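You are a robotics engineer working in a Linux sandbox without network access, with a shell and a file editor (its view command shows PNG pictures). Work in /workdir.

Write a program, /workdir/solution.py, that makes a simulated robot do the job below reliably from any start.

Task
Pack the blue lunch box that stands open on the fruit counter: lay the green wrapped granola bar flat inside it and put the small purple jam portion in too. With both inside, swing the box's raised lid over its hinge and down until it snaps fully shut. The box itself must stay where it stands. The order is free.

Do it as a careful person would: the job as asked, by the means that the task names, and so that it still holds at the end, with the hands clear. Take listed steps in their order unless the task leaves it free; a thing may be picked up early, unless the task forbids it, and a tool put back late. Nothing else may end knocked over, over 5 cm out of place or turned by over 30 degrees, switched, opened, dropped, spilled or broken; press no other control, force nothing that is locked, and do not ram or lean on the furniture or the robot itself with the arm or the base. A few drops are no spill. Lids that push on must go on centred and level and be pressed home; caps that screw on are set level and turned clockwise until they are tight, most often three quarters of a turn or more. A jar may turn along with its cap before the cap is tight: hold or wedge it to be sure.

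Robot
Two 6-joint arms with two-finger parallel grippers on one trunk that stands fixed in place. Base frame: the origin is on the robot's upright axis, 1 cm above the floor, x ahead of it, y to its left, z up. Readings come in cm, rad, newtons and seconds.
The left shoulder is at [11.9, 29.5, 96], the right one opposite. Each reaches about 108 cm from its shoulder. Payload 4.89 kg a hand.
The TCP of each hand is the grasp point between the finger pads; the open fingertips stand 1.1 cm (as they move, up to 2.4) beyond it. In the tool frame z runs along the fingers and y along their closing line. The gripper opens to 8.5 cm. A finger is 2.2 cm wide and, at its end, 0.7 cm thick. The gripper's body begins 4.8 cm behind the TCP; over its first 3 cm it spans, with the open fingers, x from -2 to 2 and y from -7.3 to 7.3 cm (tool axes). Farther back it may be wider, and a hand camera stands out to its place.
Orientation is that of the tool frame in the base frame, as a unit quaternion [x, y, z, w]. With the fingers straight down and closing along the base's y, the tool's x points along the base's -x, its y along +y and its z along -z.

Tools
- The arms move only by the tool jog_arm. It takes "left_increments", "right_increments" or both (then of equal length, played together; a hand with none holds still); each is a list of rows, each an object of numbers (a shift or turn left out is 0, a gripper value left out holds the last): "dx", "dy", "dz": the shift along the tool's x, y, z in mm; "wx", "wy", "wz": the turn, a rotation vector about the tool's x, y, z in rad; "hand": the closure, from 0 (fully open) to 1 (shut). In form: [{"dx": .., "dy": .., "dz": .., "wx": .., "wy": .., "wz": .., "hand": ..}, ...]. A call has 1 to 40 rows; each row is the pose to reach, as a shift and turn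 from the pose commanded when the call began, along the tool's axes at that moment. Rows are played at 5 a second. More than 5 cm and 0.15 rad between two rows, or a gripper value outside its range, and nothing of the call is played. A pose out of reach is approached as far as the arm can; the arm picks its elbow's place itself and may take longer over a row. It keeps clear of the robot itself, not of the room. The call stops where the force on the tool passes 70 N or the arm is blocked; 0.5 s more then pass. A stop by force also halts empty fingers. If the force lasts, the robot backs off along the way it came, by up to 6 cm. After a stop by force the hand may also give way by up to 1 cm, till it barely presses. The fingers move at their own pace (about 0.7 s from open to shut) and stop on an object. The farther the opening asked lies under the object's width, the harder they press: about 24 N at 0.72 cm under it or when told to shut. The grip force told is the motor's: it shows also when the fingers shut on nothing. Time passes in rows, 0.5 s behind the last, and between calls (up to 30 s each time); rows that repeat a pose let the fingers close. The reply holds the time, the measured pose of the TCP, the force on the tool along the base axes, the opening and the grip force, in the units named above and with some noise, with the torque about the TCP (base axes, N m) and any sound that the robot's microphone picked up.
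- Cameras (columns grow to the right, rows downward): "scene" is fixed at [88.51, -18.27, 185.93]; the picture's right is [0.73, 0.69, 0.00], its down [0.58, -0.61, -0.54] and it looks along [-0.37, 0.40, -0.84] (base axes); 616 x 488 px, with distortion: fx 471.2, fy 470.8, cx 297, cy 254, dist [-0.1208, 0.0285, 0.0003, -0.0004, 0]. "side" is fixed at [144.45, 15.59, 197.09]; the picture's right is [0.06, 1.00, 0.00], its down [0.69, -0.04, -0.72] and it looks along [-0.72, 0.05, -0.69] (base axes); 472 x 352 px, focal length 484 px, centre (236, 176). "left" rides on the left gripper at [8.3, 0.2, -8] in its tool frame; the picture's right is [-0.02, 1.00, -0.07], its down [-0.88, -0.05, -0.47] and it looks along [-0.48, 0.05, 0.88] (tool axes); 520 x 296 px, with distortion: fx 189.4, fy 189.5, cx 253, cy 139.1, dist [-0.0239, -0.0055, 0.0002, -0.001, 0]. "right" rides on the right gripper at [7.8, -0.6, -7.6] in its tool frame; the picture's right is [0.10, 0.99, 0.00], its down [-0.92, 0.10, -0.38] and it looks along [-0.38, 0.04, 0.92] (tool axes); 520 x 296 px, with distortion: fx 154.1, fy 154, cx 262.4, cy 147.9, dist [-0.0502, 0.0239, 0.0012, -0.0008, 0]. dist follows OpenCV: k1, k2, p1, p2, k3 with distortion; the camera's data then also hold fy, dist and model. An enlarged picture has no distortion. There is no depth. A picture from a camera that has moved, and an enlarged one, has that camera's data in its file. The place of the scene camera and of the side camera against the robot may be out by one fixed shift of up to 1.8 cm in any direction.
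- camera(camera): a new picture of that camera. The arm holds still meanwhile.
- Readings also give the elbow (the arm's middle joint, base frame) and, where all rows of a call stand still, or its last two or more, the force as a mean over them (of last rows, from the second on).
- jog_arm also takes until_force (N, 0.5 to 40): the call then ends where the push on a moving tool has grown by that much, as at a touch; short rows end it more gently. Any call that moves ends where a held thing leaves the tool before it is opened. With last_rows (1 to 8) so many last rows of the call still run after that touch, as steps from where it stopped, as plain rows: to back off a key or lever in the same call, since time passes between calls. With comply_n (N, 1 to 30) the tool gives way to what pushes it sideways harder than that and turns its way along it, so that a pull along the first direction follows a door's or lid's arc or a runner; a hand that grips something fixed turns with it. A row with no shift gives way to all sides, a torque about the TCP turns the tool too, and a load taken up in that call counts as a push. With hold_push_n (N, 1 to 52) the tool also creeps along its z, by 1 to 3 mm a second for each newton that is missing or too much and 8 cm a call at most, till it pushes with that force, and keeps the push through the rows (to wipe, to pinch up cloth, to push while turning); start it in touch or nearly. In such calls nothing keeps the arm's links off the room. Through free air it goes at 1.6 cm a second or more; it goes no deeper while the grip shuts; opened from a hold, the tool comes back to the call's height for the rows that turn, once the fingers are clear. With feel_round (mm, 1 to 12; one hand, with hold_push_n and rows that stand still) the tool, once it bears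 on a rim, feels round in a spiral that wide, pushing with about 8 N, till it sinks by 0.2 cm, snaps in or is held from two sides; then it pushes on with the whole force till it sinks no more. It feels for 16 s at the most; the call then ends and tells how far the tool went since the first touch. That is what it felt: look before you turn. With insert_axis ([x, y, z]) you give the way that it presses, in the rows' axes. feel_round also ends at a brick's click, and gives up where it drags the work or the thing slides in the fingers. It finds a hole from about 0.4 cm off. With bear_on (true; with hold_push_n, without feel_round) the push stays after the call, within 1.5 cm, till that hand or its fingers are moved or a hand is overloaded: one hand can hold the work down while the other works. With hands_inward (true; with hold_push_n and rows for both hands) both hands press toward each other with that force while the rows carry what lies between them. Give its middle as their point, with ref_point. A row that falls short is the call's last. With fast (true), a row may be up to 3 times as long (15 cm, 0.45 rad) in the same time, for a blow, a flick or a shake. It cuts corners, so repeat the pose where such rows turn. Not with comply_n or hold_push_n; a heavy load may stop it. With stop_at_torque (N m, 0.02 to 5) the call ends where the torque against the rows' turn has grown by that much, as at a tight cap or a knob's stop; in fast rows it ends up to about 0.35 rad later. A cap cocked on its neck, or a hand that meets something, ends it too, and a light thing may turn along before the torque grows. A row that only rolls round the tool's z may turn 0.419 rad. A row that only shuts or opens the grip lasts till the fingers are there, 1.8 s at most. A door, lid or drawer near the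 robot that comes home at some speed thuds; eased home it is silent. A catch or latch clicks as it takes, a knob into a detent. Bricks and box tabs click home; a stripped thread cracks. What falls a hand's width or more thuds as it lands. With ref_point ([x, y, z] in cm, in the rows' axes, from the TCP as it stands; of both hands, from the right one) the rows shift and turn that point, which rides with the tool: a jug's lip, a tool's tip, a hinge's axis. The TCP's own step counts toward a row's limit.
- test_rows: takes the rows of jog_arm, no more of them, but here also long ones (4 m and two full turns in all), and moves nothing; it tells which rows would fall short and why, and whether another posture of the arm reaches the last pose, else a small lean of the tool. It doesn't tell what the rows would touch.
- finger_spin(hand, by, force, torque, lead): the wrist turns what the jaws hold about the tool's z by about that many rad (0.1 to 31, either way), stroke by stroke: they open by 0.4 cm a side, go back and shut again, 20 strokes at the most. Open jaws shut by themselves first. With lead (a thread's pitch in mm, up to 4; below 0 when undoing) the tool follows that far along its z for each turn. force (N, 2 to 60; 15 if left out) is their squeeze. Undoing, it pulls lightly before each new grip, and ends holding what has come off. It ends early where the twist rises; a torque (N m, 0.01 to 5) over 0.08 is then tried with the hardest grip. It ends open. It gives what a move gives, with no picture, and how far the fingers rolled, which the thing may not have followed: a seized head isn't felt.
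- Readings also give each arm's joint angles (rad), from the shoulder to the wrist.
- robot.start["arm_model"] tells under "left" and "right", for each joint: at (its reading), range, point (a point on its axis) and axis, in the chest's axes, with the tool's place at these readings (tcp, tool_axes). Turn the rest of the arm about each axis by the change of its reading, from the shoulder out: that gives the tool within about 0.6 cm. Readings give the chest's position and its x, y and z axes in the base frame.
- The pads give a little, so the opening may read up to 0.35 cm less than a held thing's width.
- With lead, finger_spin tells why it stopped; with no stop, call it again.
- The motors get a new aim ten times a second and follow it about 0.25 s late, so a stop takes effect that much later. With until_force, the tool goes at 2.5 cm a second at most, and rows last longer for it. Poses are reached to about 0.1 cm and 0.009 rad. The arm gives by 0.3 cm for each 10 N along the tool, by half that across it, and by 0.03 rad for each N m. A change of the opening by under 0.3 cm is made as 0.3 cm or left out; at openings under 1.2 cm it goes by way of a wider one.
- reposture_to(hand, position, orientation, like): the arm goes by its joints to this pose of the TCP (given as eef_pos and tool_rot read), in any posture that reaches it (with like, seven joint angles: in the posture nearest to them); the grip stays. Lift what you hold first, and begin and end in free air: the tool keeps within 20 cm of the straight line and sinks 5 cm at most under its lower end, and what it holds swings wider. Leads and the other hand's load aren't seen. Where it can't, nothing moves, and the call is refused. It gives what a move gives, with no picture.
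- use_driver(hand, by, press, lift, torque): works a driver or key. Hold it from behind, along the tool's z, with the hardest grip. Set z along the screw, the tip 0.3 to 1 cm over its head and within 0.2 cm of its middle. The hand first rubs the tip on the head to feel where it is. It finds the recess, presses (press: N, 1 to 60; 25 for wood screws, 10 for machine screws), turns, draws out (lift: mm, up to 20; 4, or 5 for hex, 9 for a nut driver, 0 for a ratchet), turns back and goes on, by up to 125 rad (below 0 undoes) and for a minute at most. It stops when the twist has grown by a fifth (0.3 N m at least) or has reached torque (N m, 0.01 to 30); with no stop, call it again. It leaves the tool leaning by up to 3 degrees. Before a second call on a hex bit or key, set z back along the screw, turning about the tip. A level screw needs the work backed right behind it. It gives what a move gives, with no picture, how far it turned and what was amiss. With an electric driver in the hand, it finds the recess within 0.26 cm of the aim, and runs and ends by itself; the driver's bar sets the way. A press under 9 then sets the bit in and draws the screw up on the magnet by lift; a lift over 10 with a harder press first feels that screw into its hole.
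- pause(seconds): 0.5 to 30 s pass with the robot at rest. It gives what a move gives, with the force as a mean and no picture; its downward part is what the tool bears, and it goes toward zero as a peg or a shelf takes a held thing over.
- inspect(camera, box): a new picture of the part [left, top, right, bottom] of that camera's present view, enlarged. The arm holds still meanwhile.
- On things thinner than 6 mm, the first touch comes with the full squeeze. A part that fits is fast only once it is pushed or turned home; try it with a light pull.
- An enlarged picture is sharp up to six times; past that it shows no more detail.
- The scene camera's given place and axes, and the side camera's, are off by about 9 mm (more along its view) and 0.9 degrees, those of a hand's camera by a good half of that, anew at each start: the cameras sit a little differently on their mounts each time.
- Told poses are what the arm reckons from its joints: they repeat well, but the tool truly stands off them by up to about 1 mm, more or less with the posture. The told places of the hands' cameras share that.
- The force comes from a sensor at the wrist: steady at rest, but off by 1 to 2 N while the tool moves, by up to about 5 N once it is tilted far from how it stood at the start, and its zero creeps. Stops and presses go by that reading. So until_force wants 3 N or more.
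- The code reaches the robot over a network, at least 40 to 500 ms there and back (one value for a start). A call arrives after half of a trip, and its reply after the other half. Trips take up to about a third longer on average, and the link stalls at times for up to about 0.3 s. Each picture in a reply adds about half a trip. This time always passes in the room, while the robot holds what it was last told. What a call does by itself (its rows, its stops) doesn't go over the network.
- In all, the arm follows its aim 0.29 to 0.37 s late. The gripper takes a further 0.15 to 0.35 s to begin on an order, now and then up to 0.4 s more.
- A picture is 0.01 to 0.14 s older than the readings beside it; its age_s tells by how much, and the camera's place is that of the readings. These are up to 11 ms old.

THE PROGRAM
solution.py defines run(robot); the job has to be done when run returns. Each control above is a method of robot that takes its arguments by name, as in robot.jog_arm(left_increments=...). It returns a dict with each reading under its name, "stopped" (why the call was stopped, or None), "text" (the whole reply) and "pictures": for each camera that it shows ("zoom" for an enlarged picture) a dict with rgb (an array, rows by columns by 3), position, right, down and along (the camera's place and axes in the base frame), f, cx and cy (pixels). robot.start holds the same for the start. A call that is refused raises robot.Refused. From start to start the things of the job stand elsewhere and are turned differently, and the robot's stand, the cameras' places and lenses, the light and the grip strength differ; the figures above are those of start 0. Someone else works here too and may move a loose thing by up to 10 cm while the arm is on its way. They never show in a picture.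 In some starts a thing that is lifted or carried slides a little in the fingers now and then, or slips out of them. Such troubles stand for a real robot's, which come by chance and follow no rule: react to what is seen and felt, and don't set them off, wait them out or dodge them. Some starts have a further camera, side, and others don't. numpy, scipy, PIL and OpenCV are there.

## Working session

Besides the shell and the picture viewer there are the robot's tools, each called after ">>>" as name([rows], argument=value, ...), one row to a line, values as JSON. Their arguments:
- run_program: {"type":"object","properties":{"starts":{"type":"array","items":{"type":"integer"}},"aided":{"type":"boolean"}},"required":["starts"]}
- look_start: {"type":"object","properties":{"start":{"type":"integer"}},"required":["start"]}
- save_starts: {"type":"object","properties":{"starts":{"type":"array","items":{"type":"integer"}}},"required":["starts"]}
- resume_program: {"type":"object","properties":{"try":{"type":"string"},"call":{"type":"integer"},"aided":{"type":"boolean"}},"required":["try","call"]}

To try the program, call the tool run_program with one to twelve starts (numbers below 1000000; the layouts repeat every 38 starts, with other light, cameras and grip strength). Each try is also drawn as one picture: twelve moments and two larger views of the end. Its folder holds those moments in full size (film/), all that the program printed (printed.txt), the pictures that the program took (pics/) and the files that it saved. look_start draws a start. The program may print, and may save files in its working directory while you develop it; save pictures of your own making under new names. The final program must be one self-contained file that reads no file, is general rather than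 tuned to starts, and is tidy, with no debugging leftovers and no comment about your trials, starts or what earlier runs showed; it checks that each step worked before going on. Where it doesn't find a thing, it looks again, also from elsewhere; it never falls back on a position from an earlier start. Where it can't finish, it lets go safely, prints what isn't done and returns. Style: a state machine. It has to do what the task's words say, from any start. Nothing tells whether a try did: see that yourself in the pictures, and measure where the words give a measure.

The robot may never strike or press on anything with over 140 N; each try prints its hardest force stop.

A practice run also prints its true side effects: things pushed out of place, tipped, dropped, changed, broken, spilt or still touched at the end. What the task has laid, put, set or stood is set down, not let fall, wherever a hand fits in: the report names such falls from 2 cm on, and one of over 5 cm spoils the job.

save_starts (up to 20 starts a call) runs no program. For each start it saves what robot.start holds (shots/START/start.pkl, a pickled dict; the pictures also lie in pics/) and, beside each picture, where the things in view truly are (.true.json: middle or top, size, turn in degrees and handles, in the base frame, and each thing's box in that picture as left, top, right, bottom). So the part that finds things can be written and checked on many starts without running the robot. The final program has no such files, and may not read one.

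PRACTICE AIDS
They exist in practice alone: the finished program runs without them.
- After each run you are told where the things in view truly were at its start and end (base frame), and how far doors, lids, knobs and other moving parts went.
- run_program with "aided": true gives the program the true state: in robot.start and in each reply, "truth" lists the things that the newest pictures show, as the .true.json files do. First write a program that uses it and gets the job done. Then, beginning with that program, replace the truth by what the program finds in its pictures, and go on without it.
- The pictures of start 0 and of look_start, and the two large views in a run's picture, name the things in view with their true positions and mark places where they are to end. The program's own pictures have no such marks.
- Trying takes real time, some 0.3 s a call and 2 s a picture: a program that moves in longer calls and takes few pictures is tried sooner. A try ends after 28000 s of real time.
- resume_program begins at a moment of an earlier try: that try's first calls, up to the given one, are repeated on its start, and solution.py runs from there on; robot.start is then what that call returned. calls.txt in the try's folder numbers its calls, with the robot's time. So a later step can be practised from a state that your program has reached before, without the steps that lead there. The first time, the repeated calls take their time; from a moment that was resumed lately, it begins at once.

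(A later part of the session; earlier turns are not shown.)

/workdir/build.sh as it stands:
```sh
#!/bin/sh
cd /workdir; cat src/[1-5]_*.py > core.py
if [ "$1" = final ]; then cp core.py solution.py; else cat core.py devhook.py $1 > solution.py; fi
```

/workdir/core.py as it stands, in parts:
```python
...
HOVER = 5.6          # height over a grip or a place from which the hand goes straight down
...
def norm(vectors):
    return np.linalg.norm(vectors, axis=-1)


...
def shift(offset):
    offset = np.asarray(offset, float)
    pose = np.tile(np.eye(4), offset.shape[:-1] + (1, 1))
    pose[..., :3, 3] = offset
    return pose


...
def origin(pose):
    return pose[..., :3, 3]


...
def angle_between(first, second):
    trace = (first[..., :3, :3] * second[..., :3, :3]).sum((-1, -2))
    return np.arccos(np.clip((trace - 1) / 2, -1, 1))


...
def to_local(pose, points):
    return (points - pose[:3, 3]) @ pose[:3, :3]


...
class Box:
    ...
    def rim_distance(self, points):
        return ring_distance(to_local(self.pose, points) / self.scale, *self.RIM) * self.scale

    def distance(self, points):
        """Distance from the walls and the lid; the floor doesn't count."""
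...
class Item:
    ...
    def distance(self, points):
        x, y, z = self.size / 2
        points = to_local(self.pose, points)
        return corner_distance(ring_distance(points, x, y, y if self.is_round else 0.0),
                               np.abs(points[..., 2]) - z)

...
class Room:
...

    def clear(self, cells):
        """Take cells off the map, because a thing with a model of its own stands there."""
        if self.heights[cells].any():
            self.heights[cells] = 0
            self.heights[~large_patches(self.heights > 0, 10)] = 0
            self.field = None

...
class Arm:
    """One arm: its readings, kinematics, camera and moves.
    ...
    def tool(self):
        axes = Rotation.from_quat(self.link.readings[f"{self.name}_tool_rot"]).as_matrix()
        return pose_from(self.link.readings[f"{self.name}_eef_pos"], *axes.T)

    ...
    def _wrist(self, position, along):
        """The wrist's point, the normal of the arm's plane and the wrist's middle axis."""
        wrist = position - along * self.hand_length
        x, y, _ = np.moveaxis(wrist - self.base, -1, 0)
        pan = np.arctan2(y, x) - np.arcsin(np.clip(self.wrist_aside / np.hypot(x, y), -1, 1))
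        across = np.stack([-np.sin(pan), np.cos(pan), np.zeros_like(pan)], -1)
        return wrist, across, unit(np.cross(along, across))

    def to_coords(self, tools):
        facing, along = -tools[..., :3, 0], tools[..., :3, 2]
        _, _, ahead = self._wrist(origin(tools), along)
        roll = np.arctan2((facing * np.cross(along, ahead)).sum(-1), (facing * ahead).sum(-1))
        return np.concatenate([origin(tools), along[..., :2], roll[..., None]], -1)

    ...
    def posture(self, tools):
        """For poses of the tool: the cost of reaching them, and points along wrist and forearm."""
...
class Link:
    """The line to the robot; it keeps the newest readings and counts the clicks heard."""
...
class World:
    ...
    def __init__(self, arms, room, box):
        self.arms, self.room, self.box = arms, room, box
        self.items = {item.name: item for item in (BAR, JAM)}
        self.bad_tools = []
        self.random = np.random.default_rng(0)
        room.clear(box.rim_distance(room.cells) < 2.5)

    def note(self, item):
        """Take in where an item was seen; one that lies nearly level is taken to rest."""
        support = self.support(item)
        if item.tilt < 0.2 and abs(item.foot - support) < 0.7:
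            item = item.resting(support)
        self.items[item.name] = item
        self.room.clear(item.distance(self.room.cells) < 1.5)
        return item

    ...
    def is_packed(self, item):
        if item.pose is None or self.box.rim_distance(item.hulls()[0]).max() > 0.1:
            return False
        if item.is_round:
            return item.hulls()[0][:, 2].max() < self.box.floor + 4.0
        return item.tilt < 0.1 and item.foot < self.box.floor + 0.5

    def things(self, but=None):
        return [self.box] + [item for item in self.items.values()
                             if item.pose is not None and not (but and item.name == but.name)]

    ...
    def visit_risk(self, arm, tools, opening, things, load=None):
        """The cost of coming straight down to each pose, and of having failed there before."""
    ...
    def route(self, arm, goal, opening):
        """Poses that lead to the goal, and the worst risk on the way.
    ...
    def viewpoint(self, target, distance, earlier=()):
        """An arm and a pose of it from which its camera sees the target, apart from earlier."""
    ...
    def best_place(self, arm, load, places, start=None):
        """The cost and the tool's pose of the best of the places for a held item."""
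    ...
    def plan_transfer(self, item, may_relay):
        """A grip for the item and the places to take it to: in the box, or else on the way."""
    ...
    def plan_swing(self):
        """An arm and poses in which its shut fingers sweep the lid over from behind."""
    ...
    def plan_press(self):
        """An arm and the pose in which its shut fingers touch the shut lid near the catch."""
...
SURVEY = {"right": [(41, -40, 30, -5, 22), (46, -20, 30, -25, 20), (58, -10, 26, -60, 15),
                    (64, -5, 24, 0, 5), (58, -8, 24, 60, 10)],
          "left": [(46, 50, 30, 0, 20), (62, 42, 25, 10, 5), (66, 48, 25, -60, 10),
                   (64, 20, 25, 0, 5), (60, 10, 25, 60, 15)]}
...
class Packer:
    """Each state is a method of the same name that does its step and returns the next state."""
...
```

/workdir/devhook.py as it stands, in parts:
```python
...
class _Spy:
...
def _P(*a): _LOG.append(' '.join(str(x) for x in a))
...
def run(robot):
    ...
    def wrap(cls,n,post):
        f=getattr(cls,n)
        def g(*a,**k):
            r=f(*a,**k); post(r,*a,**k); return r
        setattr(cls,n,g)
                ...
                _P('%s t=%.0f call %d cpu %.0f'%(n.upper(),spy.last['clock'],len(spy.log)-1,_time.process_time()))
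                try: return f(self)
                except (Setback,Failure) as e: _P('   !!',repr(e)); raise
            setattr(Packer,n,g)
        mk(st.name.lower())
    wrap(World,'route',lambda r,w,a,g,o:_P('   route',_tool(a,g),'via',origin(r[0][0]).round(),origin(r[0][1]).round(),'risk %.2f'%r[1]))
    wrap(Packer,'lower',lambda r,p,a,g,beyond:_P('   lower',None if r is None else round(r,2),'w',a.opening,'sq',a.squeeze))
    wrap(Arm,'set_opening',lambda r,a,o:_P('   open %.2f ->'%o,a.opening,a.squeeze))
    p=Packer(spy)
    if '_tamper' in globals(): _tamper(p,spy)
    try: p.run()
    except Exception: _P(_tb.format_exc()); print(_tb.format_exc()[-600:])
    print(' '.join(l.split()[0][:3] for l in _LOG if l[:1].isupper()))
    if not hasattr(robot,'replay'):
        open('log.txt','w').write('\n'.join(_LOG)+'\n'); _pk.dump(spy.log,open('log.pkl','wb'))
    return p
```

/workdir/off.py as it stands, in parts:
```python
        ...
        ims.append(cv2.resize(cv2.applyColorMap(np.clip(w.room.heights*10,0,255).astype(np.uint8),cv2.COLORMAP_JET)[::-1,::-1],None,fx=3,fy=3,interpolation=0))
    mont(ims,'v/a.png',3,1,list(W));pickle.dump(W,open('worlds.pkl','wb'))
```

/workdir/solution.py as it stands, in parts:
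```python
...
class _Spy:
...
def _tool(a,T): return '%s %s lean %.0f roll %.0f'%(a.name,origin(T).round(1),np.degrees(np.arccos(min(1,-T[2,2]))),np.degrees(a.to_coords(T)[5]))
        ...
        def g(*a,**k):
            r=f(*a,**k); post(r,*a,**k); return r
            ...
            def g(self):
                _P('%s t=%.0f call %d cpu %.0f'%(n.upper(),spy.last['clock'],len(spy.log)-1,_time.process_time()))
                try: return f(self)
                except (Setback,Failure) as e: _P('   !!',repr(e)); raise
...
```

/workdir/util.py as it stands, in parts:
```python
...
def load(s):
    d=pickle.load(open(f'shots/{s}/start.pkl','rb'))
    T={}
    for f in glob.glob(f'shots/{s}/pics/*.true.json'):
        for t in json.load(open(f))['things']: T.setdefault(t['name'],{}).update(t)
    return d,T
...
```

View /workdir/v/a.png

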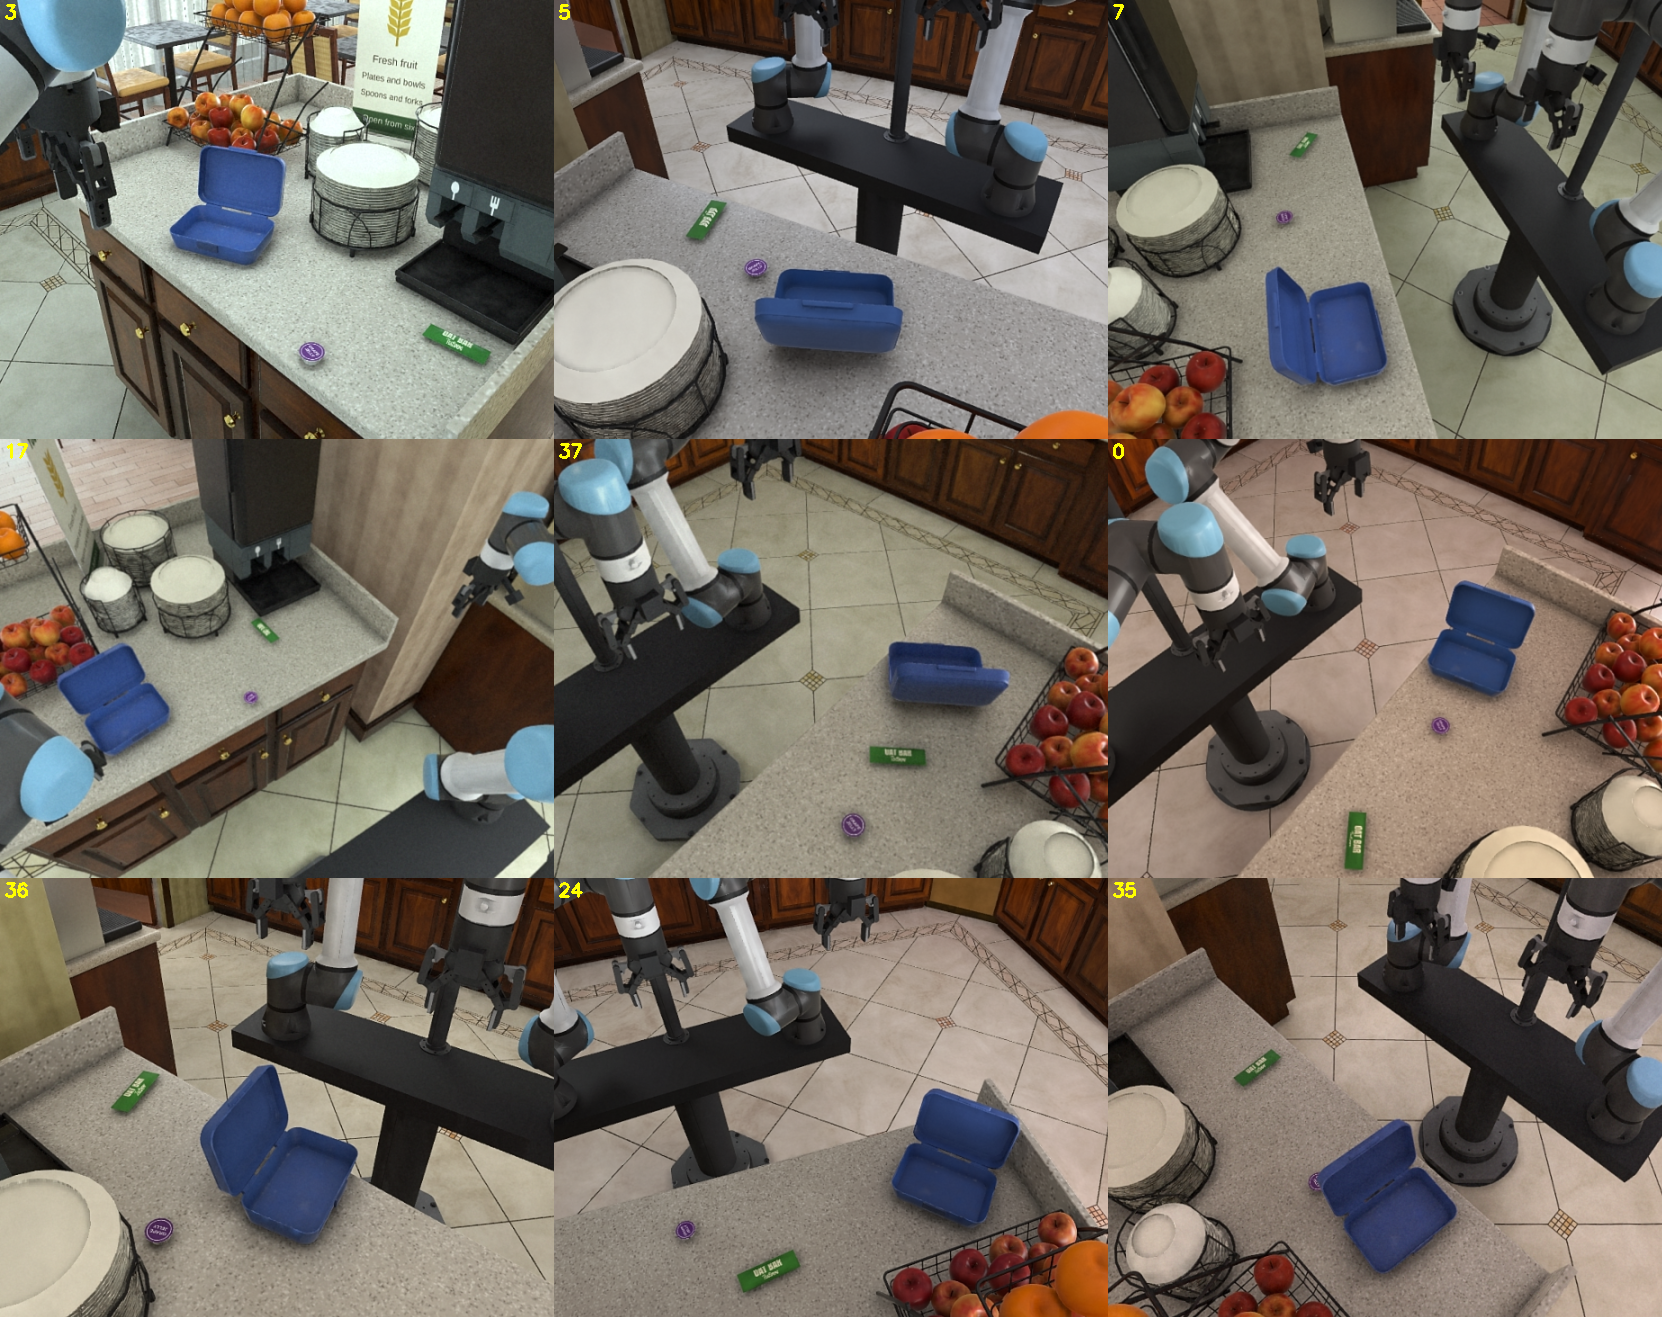

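```bash
cd /workdir && python3 - <<'EOF'
p='src/2_vision.py'; s=open(p).read()
s=s.replace('''    def clear(self, cells):
        """Take cells off the map, because a thing with a model of its own stands there."""
        if self.heights[cells].any():
            self.heights[cells] = 0
''','''    def cut(self, cells, height=0):
        """Lower the map where a thing with a model of its own covers or hides the counter."""
        cells = cells & (self.heights > height)
        if cells.any():
            self.heights[cells] = height
''')
open(p,'w').write(s)
p='src/4_plan.py'; s=open(p).read()
s=s.replace('''        room.clear(box.rim_distance(room.cells) < 2.5)
''','''        room.cut(box.rim_distance(room.cells) < 2.5)
        room.cut(box.distance(room.cells + 14 * Z) < 9, height=8)
''').replace('self.room.clear(','self.room.cut(')
open(p,'w').write(s)
EOF
./build.sh && cat > off2.py <<'EOF'
import sys,time,pickle
from core import *
from off import R
from solution import _tool,_d
W=pickle.load(open('worlds.pkl','rb'))
def put(a,T):
    a.link.readings[a.name+'_eef_pos']=origin(T);a.link.readings[a.name+'_tool_rot']=Rotation.from_matrix(T[:3,:3]).as_quat()
def go(w,a,T,o):
    for b in w.arms:
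        if b is not a: put(b,b.rest)
    t=time.time();r,k=w.route(a,T,o);put(a,T);return 'risk %.2f (%.1fs)'%(k,time.time()-t)
for s,w in W.items():
    w.room.cut(w.box.distance(w.room.cells+14*Z)<9,8)
    for a in w.arms: put(a,a.rest)
    print('==',s)
    for n in list(w.items):
        for k in range(3):
            it=w.items[n];t=time.time();g,pl=w.plan_transfer(it,True);dt=time.time()-t
            r1=go(w,g.arm,shift(HOVER*Z)@g.tool,g.opening);g.arm.load=replace(it,pose=g.hold)
            c0=w.visit_risk(g.arm,g.tool,g.opening,w.things(but=it))
            c,T=w.best_place(g.arm,g.arm.load,pl,g.tool);r2=go(w,g.arm,shift(HOVER*Z)@T,g.opening)
            it=w.note(replace(it,pose=T@g.hold));g.arm.load=None
            t=time.time();v=w.viewpoint(origin(it.pose),21);dv=time.time()-t
            print(' ',n[:3],_tool(g.arm,g.tool),'c %.1f'%c0,r1,'->',_tool(g.arm,T)[5:],'c %.1f'%c,r2,'loc',to_local(w.box.pose,origin(it.pose))[:2].round(1),'plan %.1fs'%dt,'view',v is not None,'%.1fs'%dv)
            if w.is_packed(it): break
    t=time.time();a,p=w.plan_swing();dt=time.time()-t
    print('  swing',_tool(a,p[0]),go(w,a,p[0],8.5),'%.1fs'%dt,end=' ');put(a,p[-1]);w.box=replace(w.box,lid=0.05)
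    a,T=w.plan_press();print('press',_tool(a,T))
EOF
time python3 off2.py
```

```text
== 0
  gra left [73.3 -6.8 94.8] lean 0 roll 24 c 0.0 risk 0.00 (0.0s) -> [63.2 43.8 95.2] lean 0 roll 16 c 0.8 risk 0.01 (0.5s) loc [-2.3 -0.5] plan 0.9s view True 0.0s
  jam left [70.2 25.6 94.8] lean 0 roll -3 c 0.0 risk 0.00 (0.0s) -> [67.1 48.6 95.2] lean 0 roll -89 c 0.8 risk 0.03 (0.3s) loc [2.8 2.9] plan 0.3s view True 0.0s
  swing left [ 60.   61.9 109.3] lean 12 roll -68 risk 0.03 (0.3s) 0.1s press left [ 66.4  41.2 102.3] lean 0 roll -93
== 2
  gra right [ 83.8 -24.6  97. ] lean 12 roll -89 c 0.0 risk 0.00 (0.0s) ->  [70.6 25.9 97.4] lean 12 roll 131 c 0.9 risk 0.04 (0.3s) loc [-1.8 -0.5] plan 0.6s view True 0.0s
  jam left [74.4 -9.6 96.8] lean 0 roll 2 c 0.0 risk 0.00 (0.3s) -> [65.8 30.6 97.2] lean 0 roll 167 c 1.0 risk 0.04 (0.3s) loc [3.6 3. ] plan 0.3s view True 0.0s
  swing left [ 52.5  23.4 111.4] lean 12 roll 158 risk 0.04 (0.3s) 0.1s press left [ 73.6  28.9 104.3] lean 0 roll 165
== 3
  gra right [ 86.2 -40.7  95.6] lean 36 roll 75 c 1.7 risk 0.66 (0.3s) ->  [73.7 16.8 96. ] lean 36 roll 90 c 0.8 risk 0.66 (0.4s) loc [-2.6  0.6] plan 0.6s view True 0.0s
  jam right [ 64.9 -26.8  95.2] lean 0 roll 2 c 0.0 risk 0.00 (0.0s) ->  [78.   7.2 95.6] lean 0 roll 90 c 0.8 risk 0.00 (0.3s) loc [ 6.6 -0. ] plan 0.3s view True 0.0s
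  swing left [ 89.1  25.4 110.5] lean 0 roll -32 risk 0.06 (0.3s) 0.1s press left [ 71.3  11.3 103.1] lean 0 roll -44
== 4
  gra left [83.9 -2.1 96.3] lean 0 roll 67 c 0.0 risk 0.00 (0.3s) -> [80.2 15.  96.7] lean 0 roll 57 c 0.4 risk 0.01 (0.4s) loc [-2.3  0. ] plan 0.6s view True 0.0s
  jam left [ 64.5 -22.1  96.3] lean 0 roll 6 c 0.0 risk 0.00 (0.3s) -> [83.  21.5 96.7] lean 0 roll -10 c 0.8 risk 0.00 (0.3s) loc [ 3.9 -3.4] plan 0.3s view True 0.0s
  swing left [ 61.5  15.6 111.9] lean 12 roll -13 risk 0.00 (0.3s) 0.1s press left [ 84.4  17.7 104.3] lean 0 roll -8
== 8
  gra left [ 70.6 -12.6  96.4] lean 12 roll 3 c 0.0 risk 0.00 (0.0s) -> [78.1 13.3 96.8] lean 12 roll -65 c 0.9 risk 0.00 (0.3s) loc [ 1.6 -0.9] plan 0.6s view True 0.0s
  jam left [ 57.4 -24.4  96.3] lean 12 roll 2 c 0.0 risk 0.00 (0.0s) -> [71.7 12.2 96.7] lean 12 roll -158 c 1.0 risk 0.00 (0.3s) loc [-3.8  2.5] plan 0.3s view True 0.0s
  swing left [ 65.7  26.1 109.8] lean 12 roll -136 risk 0.00 (0.3s) 0.1s press left [ 78.4   9.7 103.2] lean 0 roll -149
== 11
  gra right [ 78.3 -31.2  96.8] lean 24 roll 22 c 0.0 risk 0.00 (0.0s) ->  [81.5 20.6 97.2] lean 24 roll 162 c 1.2 risk 0.13 (0.4s) loc [-1.7 -1. ] plan 0.6s view True 0.0s
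  jam left [74.5 -0.8 96.7] lean 12 roll -8 c 0.0 risk 0.00 (0.0s) -> [81.3 27.7 97.1] lean 12 roll -131 c 0.7 risk 0.00 (0.3s) loc [4.1 2.4] plan 0.3s view True 0.0s
  swing left [ 65.7  29.7 110.6] lean 12 roll -148 risk 0.00 (0.3s) 0.1s press left [ 85.4  21.8 103.8] lean 0 roll -155
== 18
  gra right [ 83.  -42.   97.1] lean 24 roll -51 c 0.0 risk 0.00 (0.0s) ->  [71.3 29.5 97.5] lean 24 roll -18 c 1.0 risk 0.02 (0.4s) loc [-1.8 -1. ] plan 0.6s view True 0.0s
  jam left [67.1 13.3 96.8] lean 0 roll 1 c 0.0 risk 0.00 (0.3s) -> [69.2 35.6 97.2] lean 0 roll -159 c 0.9 risk 0.02 (0.3s) loc [2.8 2.8] plan 0.3s view True 0.0s
  swing left [ 54.1  36.6 111.3] lean 12 roll -154 risk 0.02 (0.3s) 0.1s press left [ 75.1  31.2 104.3] lean 0 roll -163
== 19
  gra left [ 72.3 -27.2  96.4] lean 12 roll 21 c 0.3 risk 0.16 (0.3s) -> [81.1 16.8 96.8] lean 12 roll -76 c 0.8 risk 0.16 (0.4s) loc [-2.  -0.5] plan 0.6s view True 0.0s
  jam left [75.8 -9.1 96.3] lean 12 roll 3 c 0.0 risk 0.00 (0.0s) -> [78.7 23.  96.7] lean 12 roll -164 c 0.8 risk 0.00 (0.3s) loc [3.5 2.9] plan 0.3s view True 0.0s
  swing left [ 63.4  21.4 110.8] lean 12 roll -156 risk 0.08 (0.3s) 0.1s press left [ 85.   18.8 103.7] lean 0 roll -157
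== 25
  gra left [73.  -3.6 96.3] lean 0 roll -20 c 0.0 risk 0.00 (0.0s) -> [73.9 50.  96.7] lean 0 roll 11 c 0.8 risk 0.00 (0.4s) loc [-2.5  0. ] plan 0.6s view True 0.0s
  jam left [69.5  8.8 96.4] lean 12 roll -2 c 0.0 risk 0.00 (0.3s) -> [65.4 52.5 96.8] lean 12 roll 61 c 0.9 risk 0.01 (0.3s) loc [ 6.5 -1. ] plan 0.3s view True 0.0s
  swing left [ 67.9  32.5 111.3] lean 12 roll 106 risk 0.00 (0.3s) 0.1s press left [ 72.2  54.6 104. ] lean 0 roll 127
== 28
  gra right [ 76.6 -25.7  97.1] lean 24 roll 54 c 0.0 risk 1.60 (0.3s) ->  [65.1 13.6 97.5] lean 24 roll 35 c 0.7 risk 0.01 (0.4s) loc [-1.1  0.5] plan 0.6s view True 0.0s
  jam right [81.7 -9.6 96.8] lean 0 roll 14 c 0.0 risk 0.00 (0.0s) ->  [68.6  8.7 97.2] lean 0 roll -41 c 0.6 risk 0.00 (0.3s) loc [ 3.  -3.2] plan 0.3s view True 0.0s
  swing left [ 72.8  30.  111.9] lean 12 roll 109 risk 0.00 (0.3s) 0.1s press left [ 65.5   8.7 104.6] lean 0 roll 87
== 30
  gra left [97.   5.9 96.7] lean 24 roll 37 c 0.2 risk 0.15 (0.3s) -> [78.7 18.4 97.1] lean 24 roll 92 c 0.6 risk 0.15 (0.3s) loc [ 1.1 -1. ] plan 0.6s view True 0.0s
  jam right [ 88.7 -20.2  96.5] lean 12 roll 6 c 0.0 risk 0.00 (0.0s) ->  [73.4 13.6 96.9] lean 12 roll -157 c 0.8 risk 0.02 (0.3s) loc [-4.8  2.3] plan 0.3s view True 0.0s
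  swing left [ 61.4  24.  110.4] lean 12 roll 26 risk 0.00 (0.0s) 0.1s press left [ 80.8  15.4 103.6] lean 0 roll 20
== 36
  gra right [ 64.7 -43.8  95.6] lean 36 roll -22 c 0.3 risk 0.14 (0.3s) ->  [69.8 -1.5 96. ] lean 36 roll -1 c 0.9 risk 0.14 (0.4s) loc [-1.7  1. ] plan 0.6s view True 0.0s
  jam right [ 86.8 -15.3  95.5] lean 12 roll -6 c 5.8 risk 1.05 (0.3s) ->  [63.1  1.4 95.9] lean 12 roll 113 c 0.9 risk 1.05 (0.3s) loc [ 3.4 -2.8] plan 0.3s view True 0.0s
  swing right [ 68.6 -18.8 109.6] lean 12 roll 96 risk 0.00 (0.3s) 0.1s press right [ 66.4   2.7 102.7] lean 0 roll 116
real	0m29.527s
user	0m29.108s
sys	0m0.480s
```

>>> run_program(starts=[0,4], aided=true)

```text
start 0: the program ran to its end; ended at 213 s after 94 calls; force stops 0; side effects: none; picture: runs/009_start0/film.png
truly, at the start (base frame, cm): granola bar middle [73.3, -6.9, 93.3], turned -51.0 degrees; lunch box top [65.3, 45.0, 92.9], turned 17.0 degrees; jam portion middle [70.3, 25.6, 93.4], turned -27.0 degrees; lunch box lid middle [62.0, 55.6, 103.5], turned to 105.0 degrees (shut 0.0, open 105.0)
truly, at the end (base frame, cm): granola bar middle [63.2, 43.8, 93.7], turned -1.0 degrees; lunch box top [65.3, 45.0, 92.9], turned 17.0 degrees; jam portion middle [67.1, 48.6, 93.8], turned 81.0 degrees; lunch box lid middle [65.4, 44.7, 99.2], turned to -0.0 degrees (shut 0.0, open 105.0); lunch box middle [65.3, 45.0, 94.7], turned 17.0 degrees
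truly, parts that move: lunch box lid turns from 0 (shut) to 105 (open) degrees: 105 at the start, -0 to 105 on the way, -0 at the end; spoon lever slides from 0 (shut) to 18 (open) mm: -0 at the start, -0 to -0 on the way, -0 at the end; cutlery drawer slides from 0 (shut) to 360 (open) mm: 0 at the start, 0 to 0 on the way, 0 at the end; fruit drawer slides from 0 (shut) to 360 (open) mm: 0 at the start, 0 to 0 on the way, 0 at the end; bowl drawer slides from 0 (shut) to 360 (open) mm: 0 at the start, 0 to 0 on the way, 0 at the end
Trying again: the left arm didn't get through (fell short).
Done: the bar and the jam are in the box, and its lid is snapped shut.
SUR CHO APP GRI LOC LOC CHO APP GRI CAR SET LOC CHO APP GRI CAR SET LOC CHO SWI CHE PRE

start 4: the program ran to its end; ended at 237 s after 106 calls; force stops 0; side effects: none; picture: runs/009_start4/film.png
truly, at the start (base frame, cm): granola bar middle [83.8, -2.1, 94.4], turned -88.0 degrees; lunch box top [80.1, 17.4, 94.0], turned 95.0 degrees; jam portion middle [64.4, -22.2, 94.5], turned 84.0 degrees; lunch box lid middle [68.1, 16.3, 105.4], turned to 105.0 degrees (shut 0.0, open 105.0)
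truly, at the end (base frame, cm): granola bar middle [83.8, -2.1, 94.4], turned -88.0 degrees; lunch box top [80.1, 17.4, 94.0], turned 95.0 degrees; jam portion middle [64.4, -22.2, 94.5], turned 84.0 degrees; lunch box lid middle [68.1, 16.3, 105.4], turned to 105.0 degrees (shut 0.0, open 105.0)
truly, parts that move: lunch box lid turns from 0 (shut) to 105 (open) degrees: 105 at the start, 105 to 105 on the way, 105 at the end; spoon lever slides from 0 (shut) to 18 (open) mm: -0 at the start, -0 to -0 on the way, -0 at the end; fork lever slides from 0 (shut) to 18 (open) mm: -0 at the start, -0 to -0 on the way, -0 at the end; cutlery drawer slides from 0 (shut) to 360 (open) mm: 0 at the start, 0 to 0 on the way, 0 at the end
Trying again: the left arm didn't get through (fell short).
Trying again: the left arm didn't get through (fell short).
Trying again: the right arm didn't get through (fell short).
Trying again: the right arm didn't get through (fell short).
Trying again: the right arm didn't get through (fell short).
Trying again: the right arm didn't get through (fell short).
Trying again: the right arm didn't get through (fell short).
Trying again: the right arm didn't get through (fell short).
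Trying again: the right arm didn't get through (fell short).
Trying again: the right arm didn't get through (fell short).
Trying again: the right arm didn't get through (fell short).
Trying again: the right arm didn't get through (fell short).
Stopping: the right arm didn't get through (fell short).
Not done: the granola bar isn't in the box; the jam portion isn't in the box; the lid isn't shut.
SUR CHO APP LOC LOC LOC LOC LOC LOC LOC LOC LOC LOC LOC LOC
```

```bash
cd /workdir && cut -c1-210 runs/009_start0/log.txt; echo; cut -c1-200 runs/009_start4/log.txt | head -30; cat runs/009_start4/calls.txt | sed -n 20,36p | cut -c1-200
```

```text
20 36.7 s jog_arm
21 37.0 s inspect
22 40.4 s jog_arm
23 40.6 s inspect
24 44.5 s jog_arm
25 56.8 s jog_arm
26 59.0 s jog_arm
27 60.9 s jog_arm
28 62.9 s jog_arm
29 69.2 s jog_arm
30 69.5 s inspect
31 69.8 s inspect
32 74.8 s jog_arm
33 75.1 s inspect
34 77.0 s jog_arm
35 79.5 s jog_arm
36 84.4 s jog_armcut: runs/009_start0/log.txt: No such file or directory
cut: runs/009_start4/log.txt: No such file or directory
```

```bash
cd /workdir && ls -la runs/009_start0 runs/009_start4 runs/005_start0 | head -50; du -sh runs; df -h /workdir | tail -1
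```

```text
runs/005_start0:
total 8080
drwxr-xr-x  4 agent agent    4096 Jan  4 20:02 .
drwxr-xr-x 21 agent agent    4096 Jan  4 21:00 ..
-rw-r--r--  1 agent agent     415 Jan  1  1970 calls.txt
drwxr-xr-x  2 agent agent    4096 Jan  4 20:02 film
-rw-r--r--  1 agent agent 1301689 Jan  1  1970 film.png
drwxr-xr-x  2 agent agent    4096 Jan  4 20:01 pics
-rw-r--r--  1 agent agent       0 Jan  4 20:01 printed.txt
-rw-r--r--  1 agent agent    3047 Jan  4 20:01 solution.py
-rw-r--r--  1 agent agent 6946179 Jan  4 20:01 survey.pkl

runs/009_start0:
total 1564
drwxr-xr-x  4 agent agent    4096 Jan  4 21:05 .
drwxr-xr-x 21 agent agent    4096 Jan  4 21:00 ..
-rw-r--r--  1 agent agent    1724 Jan  1  1970 calls.txt
drwxr-xr-x  2 agent agent    4096 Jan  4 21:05 film
-rw-r--r--  1 agent agent 1500808 Jan  1  1970 film.png
drwxr-xr-x  2 agent agent    4096 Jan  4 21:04 pics
-rw-r--r--  1 agent agent     219 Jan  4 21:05 printed.txt
-rw-r--r--  1 agent agent   70715 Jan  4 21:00 solution.py

runs/009_start4:
total 1520
drwxr-xr-x  4 agent agent    4096 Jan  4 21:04 .
drwxr-xr-x 21 agent agent    4096 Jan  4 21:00 ..
-rw-r--r--  1 agent agent    1966 Jan  1  1970 calls.txt
drwxr-xr-x  2 agent agent    4096 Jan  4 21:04 film
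-rw-r--r--  1 agent agent 1457770 Jan  1  1970 film.png
drwxr-xr-x  2 agent agent    4096 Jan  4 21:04 pics
-rw-r--r--  1 agent agent     945 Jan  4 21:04 printed.txt
-rw-r--r--  1 agent agent   70715 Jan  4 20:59 solution.py
297M	runs
/dev/vda        252G  1.9G   80G   3% /
```

```bash
cd /workdir && sed -i "s/    if not hasattr(robot,'replay'):/    if '_OFFLINE' not in globals():/" devhook.py && python3 - <<'EOF'
p='/workdir/devhook.py'; s=open(p).read()
s=s.replace("    p=Packer(spy)\n","""    def _fol(r,a,tools,*k,**kw):
        e=norm(origin(a.tool)-origin(tools[-1])); ang=angle_between(a.tool,tools[-1])
        if not r and (e>0.25 or ang>0.02): _P('   SHORT %.2f %.3f'%(e,ang),_tool(a,a.tool),'for',_tool(a,tools[-1]),spy.last[a.name+'_joint angles'])
    wrap(Arm,'follow',_fol)
    p=Packer(spy)
""")
open(p,'w').write(s)
EOF
echo "MOST_SETBACKS=3" > t_few.py; ./build.sh t_few.py
```

```text
(no output)
```

>>> run_program(starts=[0,4], aided=true)

```text
start 0: the program ran to its end; ended at 170 s after 74 calls; force stops 0; side effects: none; picture: runs/010_start0/film.png
truly, at the start (base frame, cm): granola bar middle [73.3, -6.9, 93.3], turned -51.0 degrees; lunch box top [65.3, 45.0, 92.9], turned 17.0 degrees; jam portion middle [70.3, 25.6, 93.4], turned -27.0 degrees; lunch box lid middle [62.0, 55.6, 103.5], turned to 105.0 degrees (shut 0.0, open 105.0)
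truly, at the end (base frame, cm): granola bar middle [63.1, 43.8, 93.7], turned 0.0 degrees; lunch box top [65.3, 45.0, 92.9], turned 17.0 degrees; jam portion middle [67.0, 48.6, 93.8], turned 82.0 degrees; lunch box lid middle [65.4, 44.7, 99.2], turned to -0.0 degrees (shut 0.0, open 105.0); lunch box middle [65.3, 45.0, 94.7], turned 17.0 degrees
truly, parts that move: lunch box lid turns from 0 (shut) to 105 (open) degrees: 105 at the start, -0 to 105 on the way, -0 at the end; spoon lever slides from 0 (shut) to 18 (open) mm: -0 at the start, -0 to -0 on the way, -0 at the end; cutlery drawer slides from 0 (shut) to 360 (open) mm: 0 at the start, 0 to 0 on the way, 0 at the end; fruit drawer slides from 0 (shut) to 360 (open) mm: 0 at the start, 0 to 0 on the way, 0 at the end; bowl drawer slides from 0 (shut) to 360 (open) mm: 0 at the start, 0 to 0 on the way, 0 at the end
Done: the bar and the jam are in the box, and its lid is snapped shut.
SUR CHO APP GRI CAR SET LOC CHO APP GRI CAR SET LOC CHO SWI CHE PRE

start 4: the program ran to its end; ended at 103 s after 41 calls; force stops 0; side effects: none; picture: runs/010_start4/film.png
truly, at the start (base frame, cm): granola bar middle [83.8, -2.1, 94.4], turned -88.0 degrees; lunch box top [80.1, 17.4, 94.0], turned 95.0 degrees; jam portion middle [64.4, -22.2, 94.5], turned 84.0 degrees; lunch box lid middle [68.1, 16.3, 105.4], turned to 105.0 degrees (shut 0.0, open 105.0)
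truly, at the end (base frame, cm): granola bar middle [83.8, -2.1, 94.4], turned -88.0 degrees; lunch box top [80.1, 17.4, 94.0], turned 95.0 degrees; jam portion middle [64.4, -22.2, 94.5], turned 84.0 degrees; lunch box lid middle [68.1, 16.3, 105.4], turned to 105.0 degrees (shut 0.0, open 105.0)
truly, parts that move: lunch box lid turns from 0 (shut) to 105 (open) degrees: 105 at the start, 105 to 105 on the way, 105 at the end; spoon lever slides from 0 (shut) to 18 (open) mm: -0 at the start, -0 to -0 on the way, -0 at the end; fork lever slides from 0 (shut) to 18 (open) mm: -0 at the start, -0 to -0 on the way, -0 at the end; cutlery drawer slides from 0 (shut) to 360 (open) mm: 0 at the start, 0 to 0 on the way, 0 at the end
Trying again: the left arm didn't get through (fell short).
Trying again: the left arm didn't get through (fell short).
Trying again: the left arm didn't get through (fell short).
Stopping: the left arm didn't get through (fell short).
Not done: the granola bar isn't in the box; the jam portion isn't in the box; the lid isn't shut.
SUR CHO APP LOC LOC CHO APP LOC
```

```bash
cd /workdir && cut -c1-230 runs/010_start0/log.txt; echo; cut -c1-300 runs/010_start4/log.txt | head -40
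```

```text
SURVEY t=0 call 0 cpu 1
   fit 10 box [65.21 45.01 92.44] yaw 17.5 k 1.009 lid 104.8 share 0.93 | true [65.3, 45.0, 92.9] 17.0 [18.2, 11.0] 0
   fit 10 gra [73.35 -6.84 93.24] yaw 129.2 tilt 0.0 size [11.52  3.69] share 0.98 | true [73.3, -6.9, 93.3] -51.0 [11.6, 3.7] 0
   fit 10 jam [70.23 25.64 93.29] yaw 92.2 tilt 0.0 size [4.31 4.31] share 1.00 | true [70.3, 25.6, 93.4] -27.0 [4.4, 4.4] 0
CHOOSE t=39 call 24 cpu 8
APPROACH t=39 call 24 cpu 8
   route left [ 73.3  -6.8 100.5] lean 0 roll 24 via [ 48.  24. 116.] [ 61.   9. 108.] risk 0.00
   SHORT 0.36 0.007 left [ 73.   -7.  100.4] lean 0 roll 24 for left [ 73.3  -6.8 100.5] lean 0 roll 24 [0.469, 0.881, 0.0, 0.649, 1.531, 1.573, -0.424]
   fit 1 gra [73.34 -6.83 93.24] yaw 129.1 tilt 0.0 size [11.67  3.73] share 1.00 | true [73.3, -6.9, 93.3] -51.0 [11.6, 3.7] 0
GRIP t=52 call 26 cpu 9
   lower -0.33 w 5.24 sq 0.0
   open 3.28 -> 3.56 8.1
CARRY t=64 call 31 cpu 9
   route left [ 63.2  43.8 100.9] lean 0 roll 16 via [68. 19. 98.] [ 65.  30. 100.] risk 0.00
   fit 1 gra [63.49 43.83 98.98] yaw -0.4 tilt 2.2 size [11.66  3.73] share 1.00 | true [63.4, 43.8, 99.3] -1.0 [11.6, 3.7] 0
   fit 1 box [65.22 45.   92.44] yaw 17.5 k 1.009 lid 104.8 share 0.64 | true [65.3, 45.0, 92.9] 17.0 [18.2, 11.0] 0
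SET_DOWN t=71 call 33 cpu 10
   lower -0.19 w 3.56 sq 7.9
   open 4.53 -> 4.51 0.1
LOCATE t=82 call 37 cpu 10
   route left [ 69.2  42.3 104.7] lean 14 roll 11 via [ 65.  43. 102.] [ 67.  43. 103.] risk 0.00
   route left [ 67.4  45.9 102.9] lean 14 roll 72 via [ 69.  43. 104.] [ 68.  45. 104.] risk 0.00
   fit 2 box [65.26 44.95 92.44] yaw 17.3 k 1.009 lid 104.8 share 0.99 | true [65.3, 45.0, 92.9] 17.0 [18.2, 11.0] 0
   fit 2 gra [63.06 43.83 93.69] yaw -0.6 tilt 1.0 size [11.61  3.71] share 1.00 | true [63.1, 43.8, 93.7] 0.0 [11.6, 3.7] 0
   fit 2 gra [63.06 43.83 93.68] yaw 179.4 tilt 1.0 size [11.61  3.72] share 1.00 | true [63.1, 43.8, 93.7] 0.0 [11.6, 3.7] 0
   fit 2 gra [63.08 43.83 93.7 ] yaw 179.2 tilt 1.8 size [11.6   3.71] share 1.00 | true [63.1, 43.8, 93.7] 0.0 [11.6, 3.7] 0
   fit 2 gra [63.03 43.83 93.71] yaw 179.5 tilt 0.3 size [11.6   3.71] share 1.00 | true [63.1, 43.8, 93.7] 0.0 [11.6, 3.7] 0
CHOOSE t=87 call 41 cpu 10
APPROACH t=87 call 41 cpu 10
   route left [ 70.2  25.6 100.4] lean 0 roll -3 via [ 68.  39. 102.] [ 69.  32. 101.] risk 0.00
   fit 1 jam [70.27 25.66 93.29] yaw 91.1 tilt 0.0 size [4.39 4.39] share 1.00 | true [70.3, 25.6, 93.4] -27.0 [4.4, 4.4] 0
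GRIP t=91 call 43 cpu 11
   lower -0.38 w 5.81 sq 0.3
   open 3.64 -> 4.05 7.5
CARRY t=103 call 48 cpu 11
   route left [ 67.   48.6 100.8] lean 0 roll -89 via [70. 32. 98.] [ 71.  37. 101.] risk 0.03
   fit 1 jam [67.11 48.64 99.1 ] yaw 107.2 tilt 2.8 size [4.39 4.39] share 1.00 | true [67.1, 48.6, 99.2] 81.0 [4.4, 4.4] 0
   fit 1 box [65.21 45.01 92.44] yaw 17.5 k 1.009 lid 104.8 share 0.64 | true [65.3, 45.0, 92.9] 17.0 [18.2, 11.0] 0
SET_DOWN t=108 call 50 cpu 11
   lower 0.01 w 4.0 sq 7.4
   open 5.19 -> 5.19 0.1
LOCATE t=118 call 54 cpu 11
   route left [ 73.   47.1 104.8] lean 14 roll 15 via [ 69.  48. 102.] [ 71.  47. 104.] risk 0.03
   route left [ 73.4  43.9 104.3] lean 0 roll -17 via [ 73.  46. 105.] [ 73.  45. 104.] risk 0.00
   fit 2 box [65.26 44.99 92.44] yaw 17.3 k 1.009 lid 104.8 share 0.73 | true [65.3, 45.0, 92.9] 17.0 [18.2, 11.0] 0
   fit 2 jam [66.95 48.61 93.73] yaw 109.4 tilt 2.6 size [4.37 4.37] share 1.00 | true [67.0, 48.6, 93.8] 82.0 [4.4, 4.4] 0
   fit 2 jam [66.94 48.62 93.72] yaw 154.9 tilt 2.9 size [4.37 4.37] share 1.00 | true [67.0, 48.6, 93.8] 82.0 [4.4, 4.4] 0
   fit 2 jam [66.88 48.63 93.79] yaw 155.0 tilt 8.1 size [4.37 4.37] share 1.00 | true [67.0, 48.6, 93.8] 82.0 [4.4, 4.4] 0
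   fit 2 jam [67.02 48.59 93.8 ] yaw 155.6 tilt 4.8 size [4.37 4.37] share 1.00 | true [67.0, 48.6, 93.8] 82.0 [4.4, 4.4] 0
   fit 2 gra [63.04 43.81 93.71] yaw 179.7 tilt 0.2 size [11.61  3.72] share 1.00 | true [63.1, 43.8, 93.7] 0.0 [11.6, 3.7] 0
   fit 2 gra [63.04 43.81 93.71] yaw 179.7 tilt 0.2 size [11.62  3.72] share 1.00 | true [63.1, 43.8, 93.7] 0.0 [11.6, 3.7] 0
   fit 2 gra [63.07 43.81 93.74] yaw 179.7 tilt 0.9 size [11.58  3.71] share 1.00 | true [63.1, 43.8, 93.7] 0.0 [11.6, 3.7] 0
   fit 2 gra [63.02 43.81 93.74] yaw 179.7 tilt 1.0 size [11.62  3.72] share 1.00 | true [63.1, 43.8, 93.7] 0.0 [11.6, 3.7] 0
CHOOSE t=125 call 58 cpu 12
SWING_LID t=125 call 58 cpu 12
   route left [ 59.9  61.9 109.4] lean 12 roll -68 via [ 65.  52. 115.] [ 61.  62. 114.] risk 0.00
CHECK_LID t=143 call 62 cpu 13
   route left [ 63.7  51.1 115.5] lean 14 roll -94 via [ 65.  46. 110.] [ 64.  48. 113.] risk 0.00
   route left [ 59.7  44.6 113.9] lean 14 roll -69 via [ 62.  49. 115.] [ 61.  47. 114.] risk 0.00
   fit 2 box [65.28 44.99 92.44] yaw 17.3 k 1.009 lid 5.0 share 0.87 | true [65.3, 45.0, 92.9] 17.0 [18.2, 11.0] 0
   fit 2 box [65.72 44.43 92.44] yaw 18.8 k 1.009 lid 25.1 share 0.49 | true [65.3, 45.0, 92.9] 17.0 [18.2, 11.0] 0
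   fit 2 box [65.22 45.   92.44] yaw 17.4 k 1.009 lid 75.4 share 0.45 | true [65.3, 45.0, 92.9] 17.0 [18.2, 11.0] 0
   fit 2 box [65.31 44.81 92.44] yaw 16.6 k 1.009 lid 103.2 share 0.42 | true [65.3, 45.0, 92.9] 17.0 [18.2, 11.0] 0
PRESS_LID t=148 call 66 cpu 13
   route left [ 66.5  41.1 107.9] lean 0 roll -63 via [ 62.  43. 112.] [ 64.  42. 110.] risk 0.00
   lower 0.53 w 0.0 sq 19.3
   call 70 ['heard: click']
   lower -0.0 w 0.0 sq 13.9
   route left [ 36.  40. 124.] lean 0 roll 23 via [ 56.  41. 113.] [ 46.  40. 119.] risk 0.00

SURVEY t=0 call 0 cpu 1
   SHORT 0.35 0.008 left [ 35.7  39.8 124.1] lean 0 roll 22 for left [ 36.  40. 124.] lean 0 roll 23 [-0.394, -0.483, 0.0, 1.672, 1.189, 1.569, -0.387]
   fit 10 box [80.1  17.27 93.74] yaw 94.9 k 1.082 lid 104.6 share 0.94 | true [80.1, 17.4, 94.0] 95.0 [19.6, 11.9] 0
   fit 10 gra [83.95 -2.06 94.54] yaw 92.6 tilt 0.0 size [12.93  4.14] share 0.98 | true [83.8, -2.1, 94.4] -88.0 [13.1, 4.2] 0
   fit 10 jam [ 64.53 -22.14  94.59] yaw 143.9 tilt 0.0 size [4.04 4.04] share 1.00 | true [64.4, -22.2, 94.5] 84.0 [4.1, 4.1] 0
CHOOSE t=44 call 24 cpu 8
APPROACH t=44 call 24 cpu 8
   route left [ 83.9  -2.1 101.7] lean 0 roll 67 via [ 44.  29. 125.] [ 65.   8. 119.] risk 0.00
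   SHORT 5.67 0.128 left [7.980e+01 1.000e-01 1.049e+02] lean 2 roll 60 for left [ 83.9  -2.1 101.7] lean 0 roll 67 [0.365, 1.107, 0.0, 0.089, 1.171, 1.595, -1.038]
   !! Setback("the left arm didn't get through (fell short)")
LOCATE t=60 call 26 cpu 9
   route left [ 79.7  -5.9 107.4] lean 0 roll 126 via [ 79.  -1. 107.] [ 79.  -4. 107.] risk 0.00
   SHORT 4.94 0.789 left [ 78.7  -1.1 106.8] lean 1 roll 83 for left [ 79.7  -5.9 107.4] lean 0 roll 126 [0.38, 1.105, 0.0, 0.047, 1.141, 1.587, -1.449]
   !! Setback("the left arm didn't get through (fell short)")
LOCATE t=64 call 28 cpu 9
   route left [ 36.  40. 124.] lean 0 roll 23 via [ 75.  -1. 115.] [ 56.  18. 120.] risk 0.01
   route right [ 80.5  -8.4 105.8] lean 14 roll 134 via [ 51. -23. 118.] [ 66. -16. 112.] risk 0.00
   SHORT 0.39 0.007 right [ 80.6  -8.7 105.5] lean 14 roll 134 for right [ 80.5  -8.4 105.8] lean 14 roll 134 [0.199, 0.679, 0.0, 0.935, 1.782, 1.384, 2.316]
   route right [ 78.6  -0.5 104.5] lean 14 roll 140 via [ 80.  -6. 105.] [ 79.  -3. 105.] risk 0.00
   fit 2 box [80.1  17.26 93.74] yaw 95.0 k 1.082 lid 104.6 share 0.97 | true [80.1, 17.4, 94.0] 95.0 [19.6, 11.9] 0
   fit 2 gra [83.85 -2.05 94.51] yaw 92.6 tilt 1.4 size [12.97  4.15] share 1.00 | true [83.8, -2.1, 94.4] -88.0 [13.1, 4.2] 0
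   fit 2 gra [83.84 -2.07 94.56] yaw 92.6 tilt 1.6 size [12.95  4.14] share 1.00 | true [83.8, -2.1, 94.4] -88.0 [13.1, 4.2] 0
   fit 2 gra [83.83 -2.01 94.64] yaw 92.5 tilt 1.9 size [12.89  4.13] share 1.00 | true [83.8, -2.1, 94.4] -88.0 [13.1, 4.2] 0
CHOOSE t=78 call 35 cpu 10
APPROACH t=78 call 35 cpu 10
   route right [ 36. -30. 124.] lean 0 roll -3 via [ 64. -10. 111.] [ 50. -20. 117.] risk 0.00
   route left [ 83.8  -2.1 101.7] lean 0 roll 67 via [ 46.  32. 125.] [ 74.   9. 117.] risk 0.00
   SHORT 6.91 0.338 left [ 80.4   1.4 106.6] lean 0 roll 49 for left [ 83.8  -2.1 101.7] lean 0 roll 67 [0.34, 1.094, 0.0, 0.073, 1.162, 1.566, -0.85]
   !! Setback("the left arm didn't get through (fell short)")
LOCATE t=92 call 38 cpu 11
   route left [ 79.6  -5.9 107.4] lean 0 roll 126 via [ 79.  -0. 108.] [ 79.  -3. 108.] risk 0.00
   SHORT 5.47 0.890 left [ 79.1  -0.5 107.8] lean 1 roll 78 for left [ 79.6  -5.9 107.4] lean 0 roll 126 [0.365, 1.086, 0.0, 0.061, 1.15, 1.562, -1.363]
   !! Setback("the left arm didn't get through (fell short)")
   route left [ 36.  40. 124.] lean 0 roll 23 via [ 74.   3. 116.] [ 44.  35. 128.] risk 0.00
```

```bash
cd /workdir && cat > tmp1.py <<'EOF'
import pickle
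from core import *
np.set_printoptions(suppress=True,precision=2,linewidth=200)
L=pickle.load(open('runs/010_start4/log.pkl','rb'))
class R: start=L[0][2]
link=Link(R);A={n:Arm(link,n) for n in SURVEY}
m=R.start['arm_model']['left']
for k in m: print(k,np.array(m[k]).round(2).tolist())
a=A['left'];print({k:v for k,v in vars(a).items() if isinstance(v,float)},a.base)
for n,kw,r in L[1:]:
    if n!='jog_arm': continue
    link.readings.update(r);a=A['left' if 'left_increments' in kw else 'right']
    T=a.tool
    wrist, across, ahead = a._wrist(origin(T), T[:3, 2])
    knuckle = wrist - ahead * a.wrist_length
    end = knuckle + across * (a.forearm_aside - a.wrist_aside)
    span = end - a.base - across * a.forearm_aside
    q=r[a.name+'_joint angles'];l=np.sqrt(a.upper_arm**2+a.forearm**2+2*a.upper_arm*a.forearm*np.cos(q[3]))
    c,P=a.posture(T); el=end+(P[-1]-end)/0.45
    print(a.name,origin(T),'span %.1f true %.1f'%(norm(span),l),'pan %.3f %.3f'%(np.arctan2(-across[0],across[1]),q[0]),'roll %.2f %.2f'%(a.to_coords(T)[5],q[6]),el,r[a.name+'_elbow'],q[3])
EOF
python3 tmp1.py
```

```text
at [0.18, -0.18, 0.0, 1.37, 1.2, 1.57, 0.18]
range [[-2.97, 2.97], [-1.66, 1.95], [0.0, 0.0], [0.03, 2.86], [-1.15, 4.76], [-2.97, 2.97], [-3.05, 3.05]]
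point [[6.0, 42.0, 0.0], [3.56, 28.42, 0.0], [3.56, 28.42, 0.0], [-1.46, 42.63, 41.84], [34.45, 36.19, 56.19], [32.21, 23.69, 56.19], [42.05, 21.92, 46.18]]
axis [[0.0, 0.0, -1.0], [0.18, 0.98, 0.0], [0.0, 0.0, 0.0], [0.18, 0.98, 0.0], [-0.18, -0.98, 0.0], [0.98, -0.18, -0.0], [0.0, -0.0, 1.0]]Traceback (most recent call last):
  File "/workdir/tmp1.py", line 8, in <module>
    for k in m: print(k,np.array(m[k]).round(2).tolist())
                        ~~~~~~~~~~~~~~~~~~~~^^^
numpy._core._exceptions._UFuncOutputCastingError: Cannot cast ufunc 'multiply' output from dtype('float64') to dtype('bool') with casting rule 'same_kind'
```

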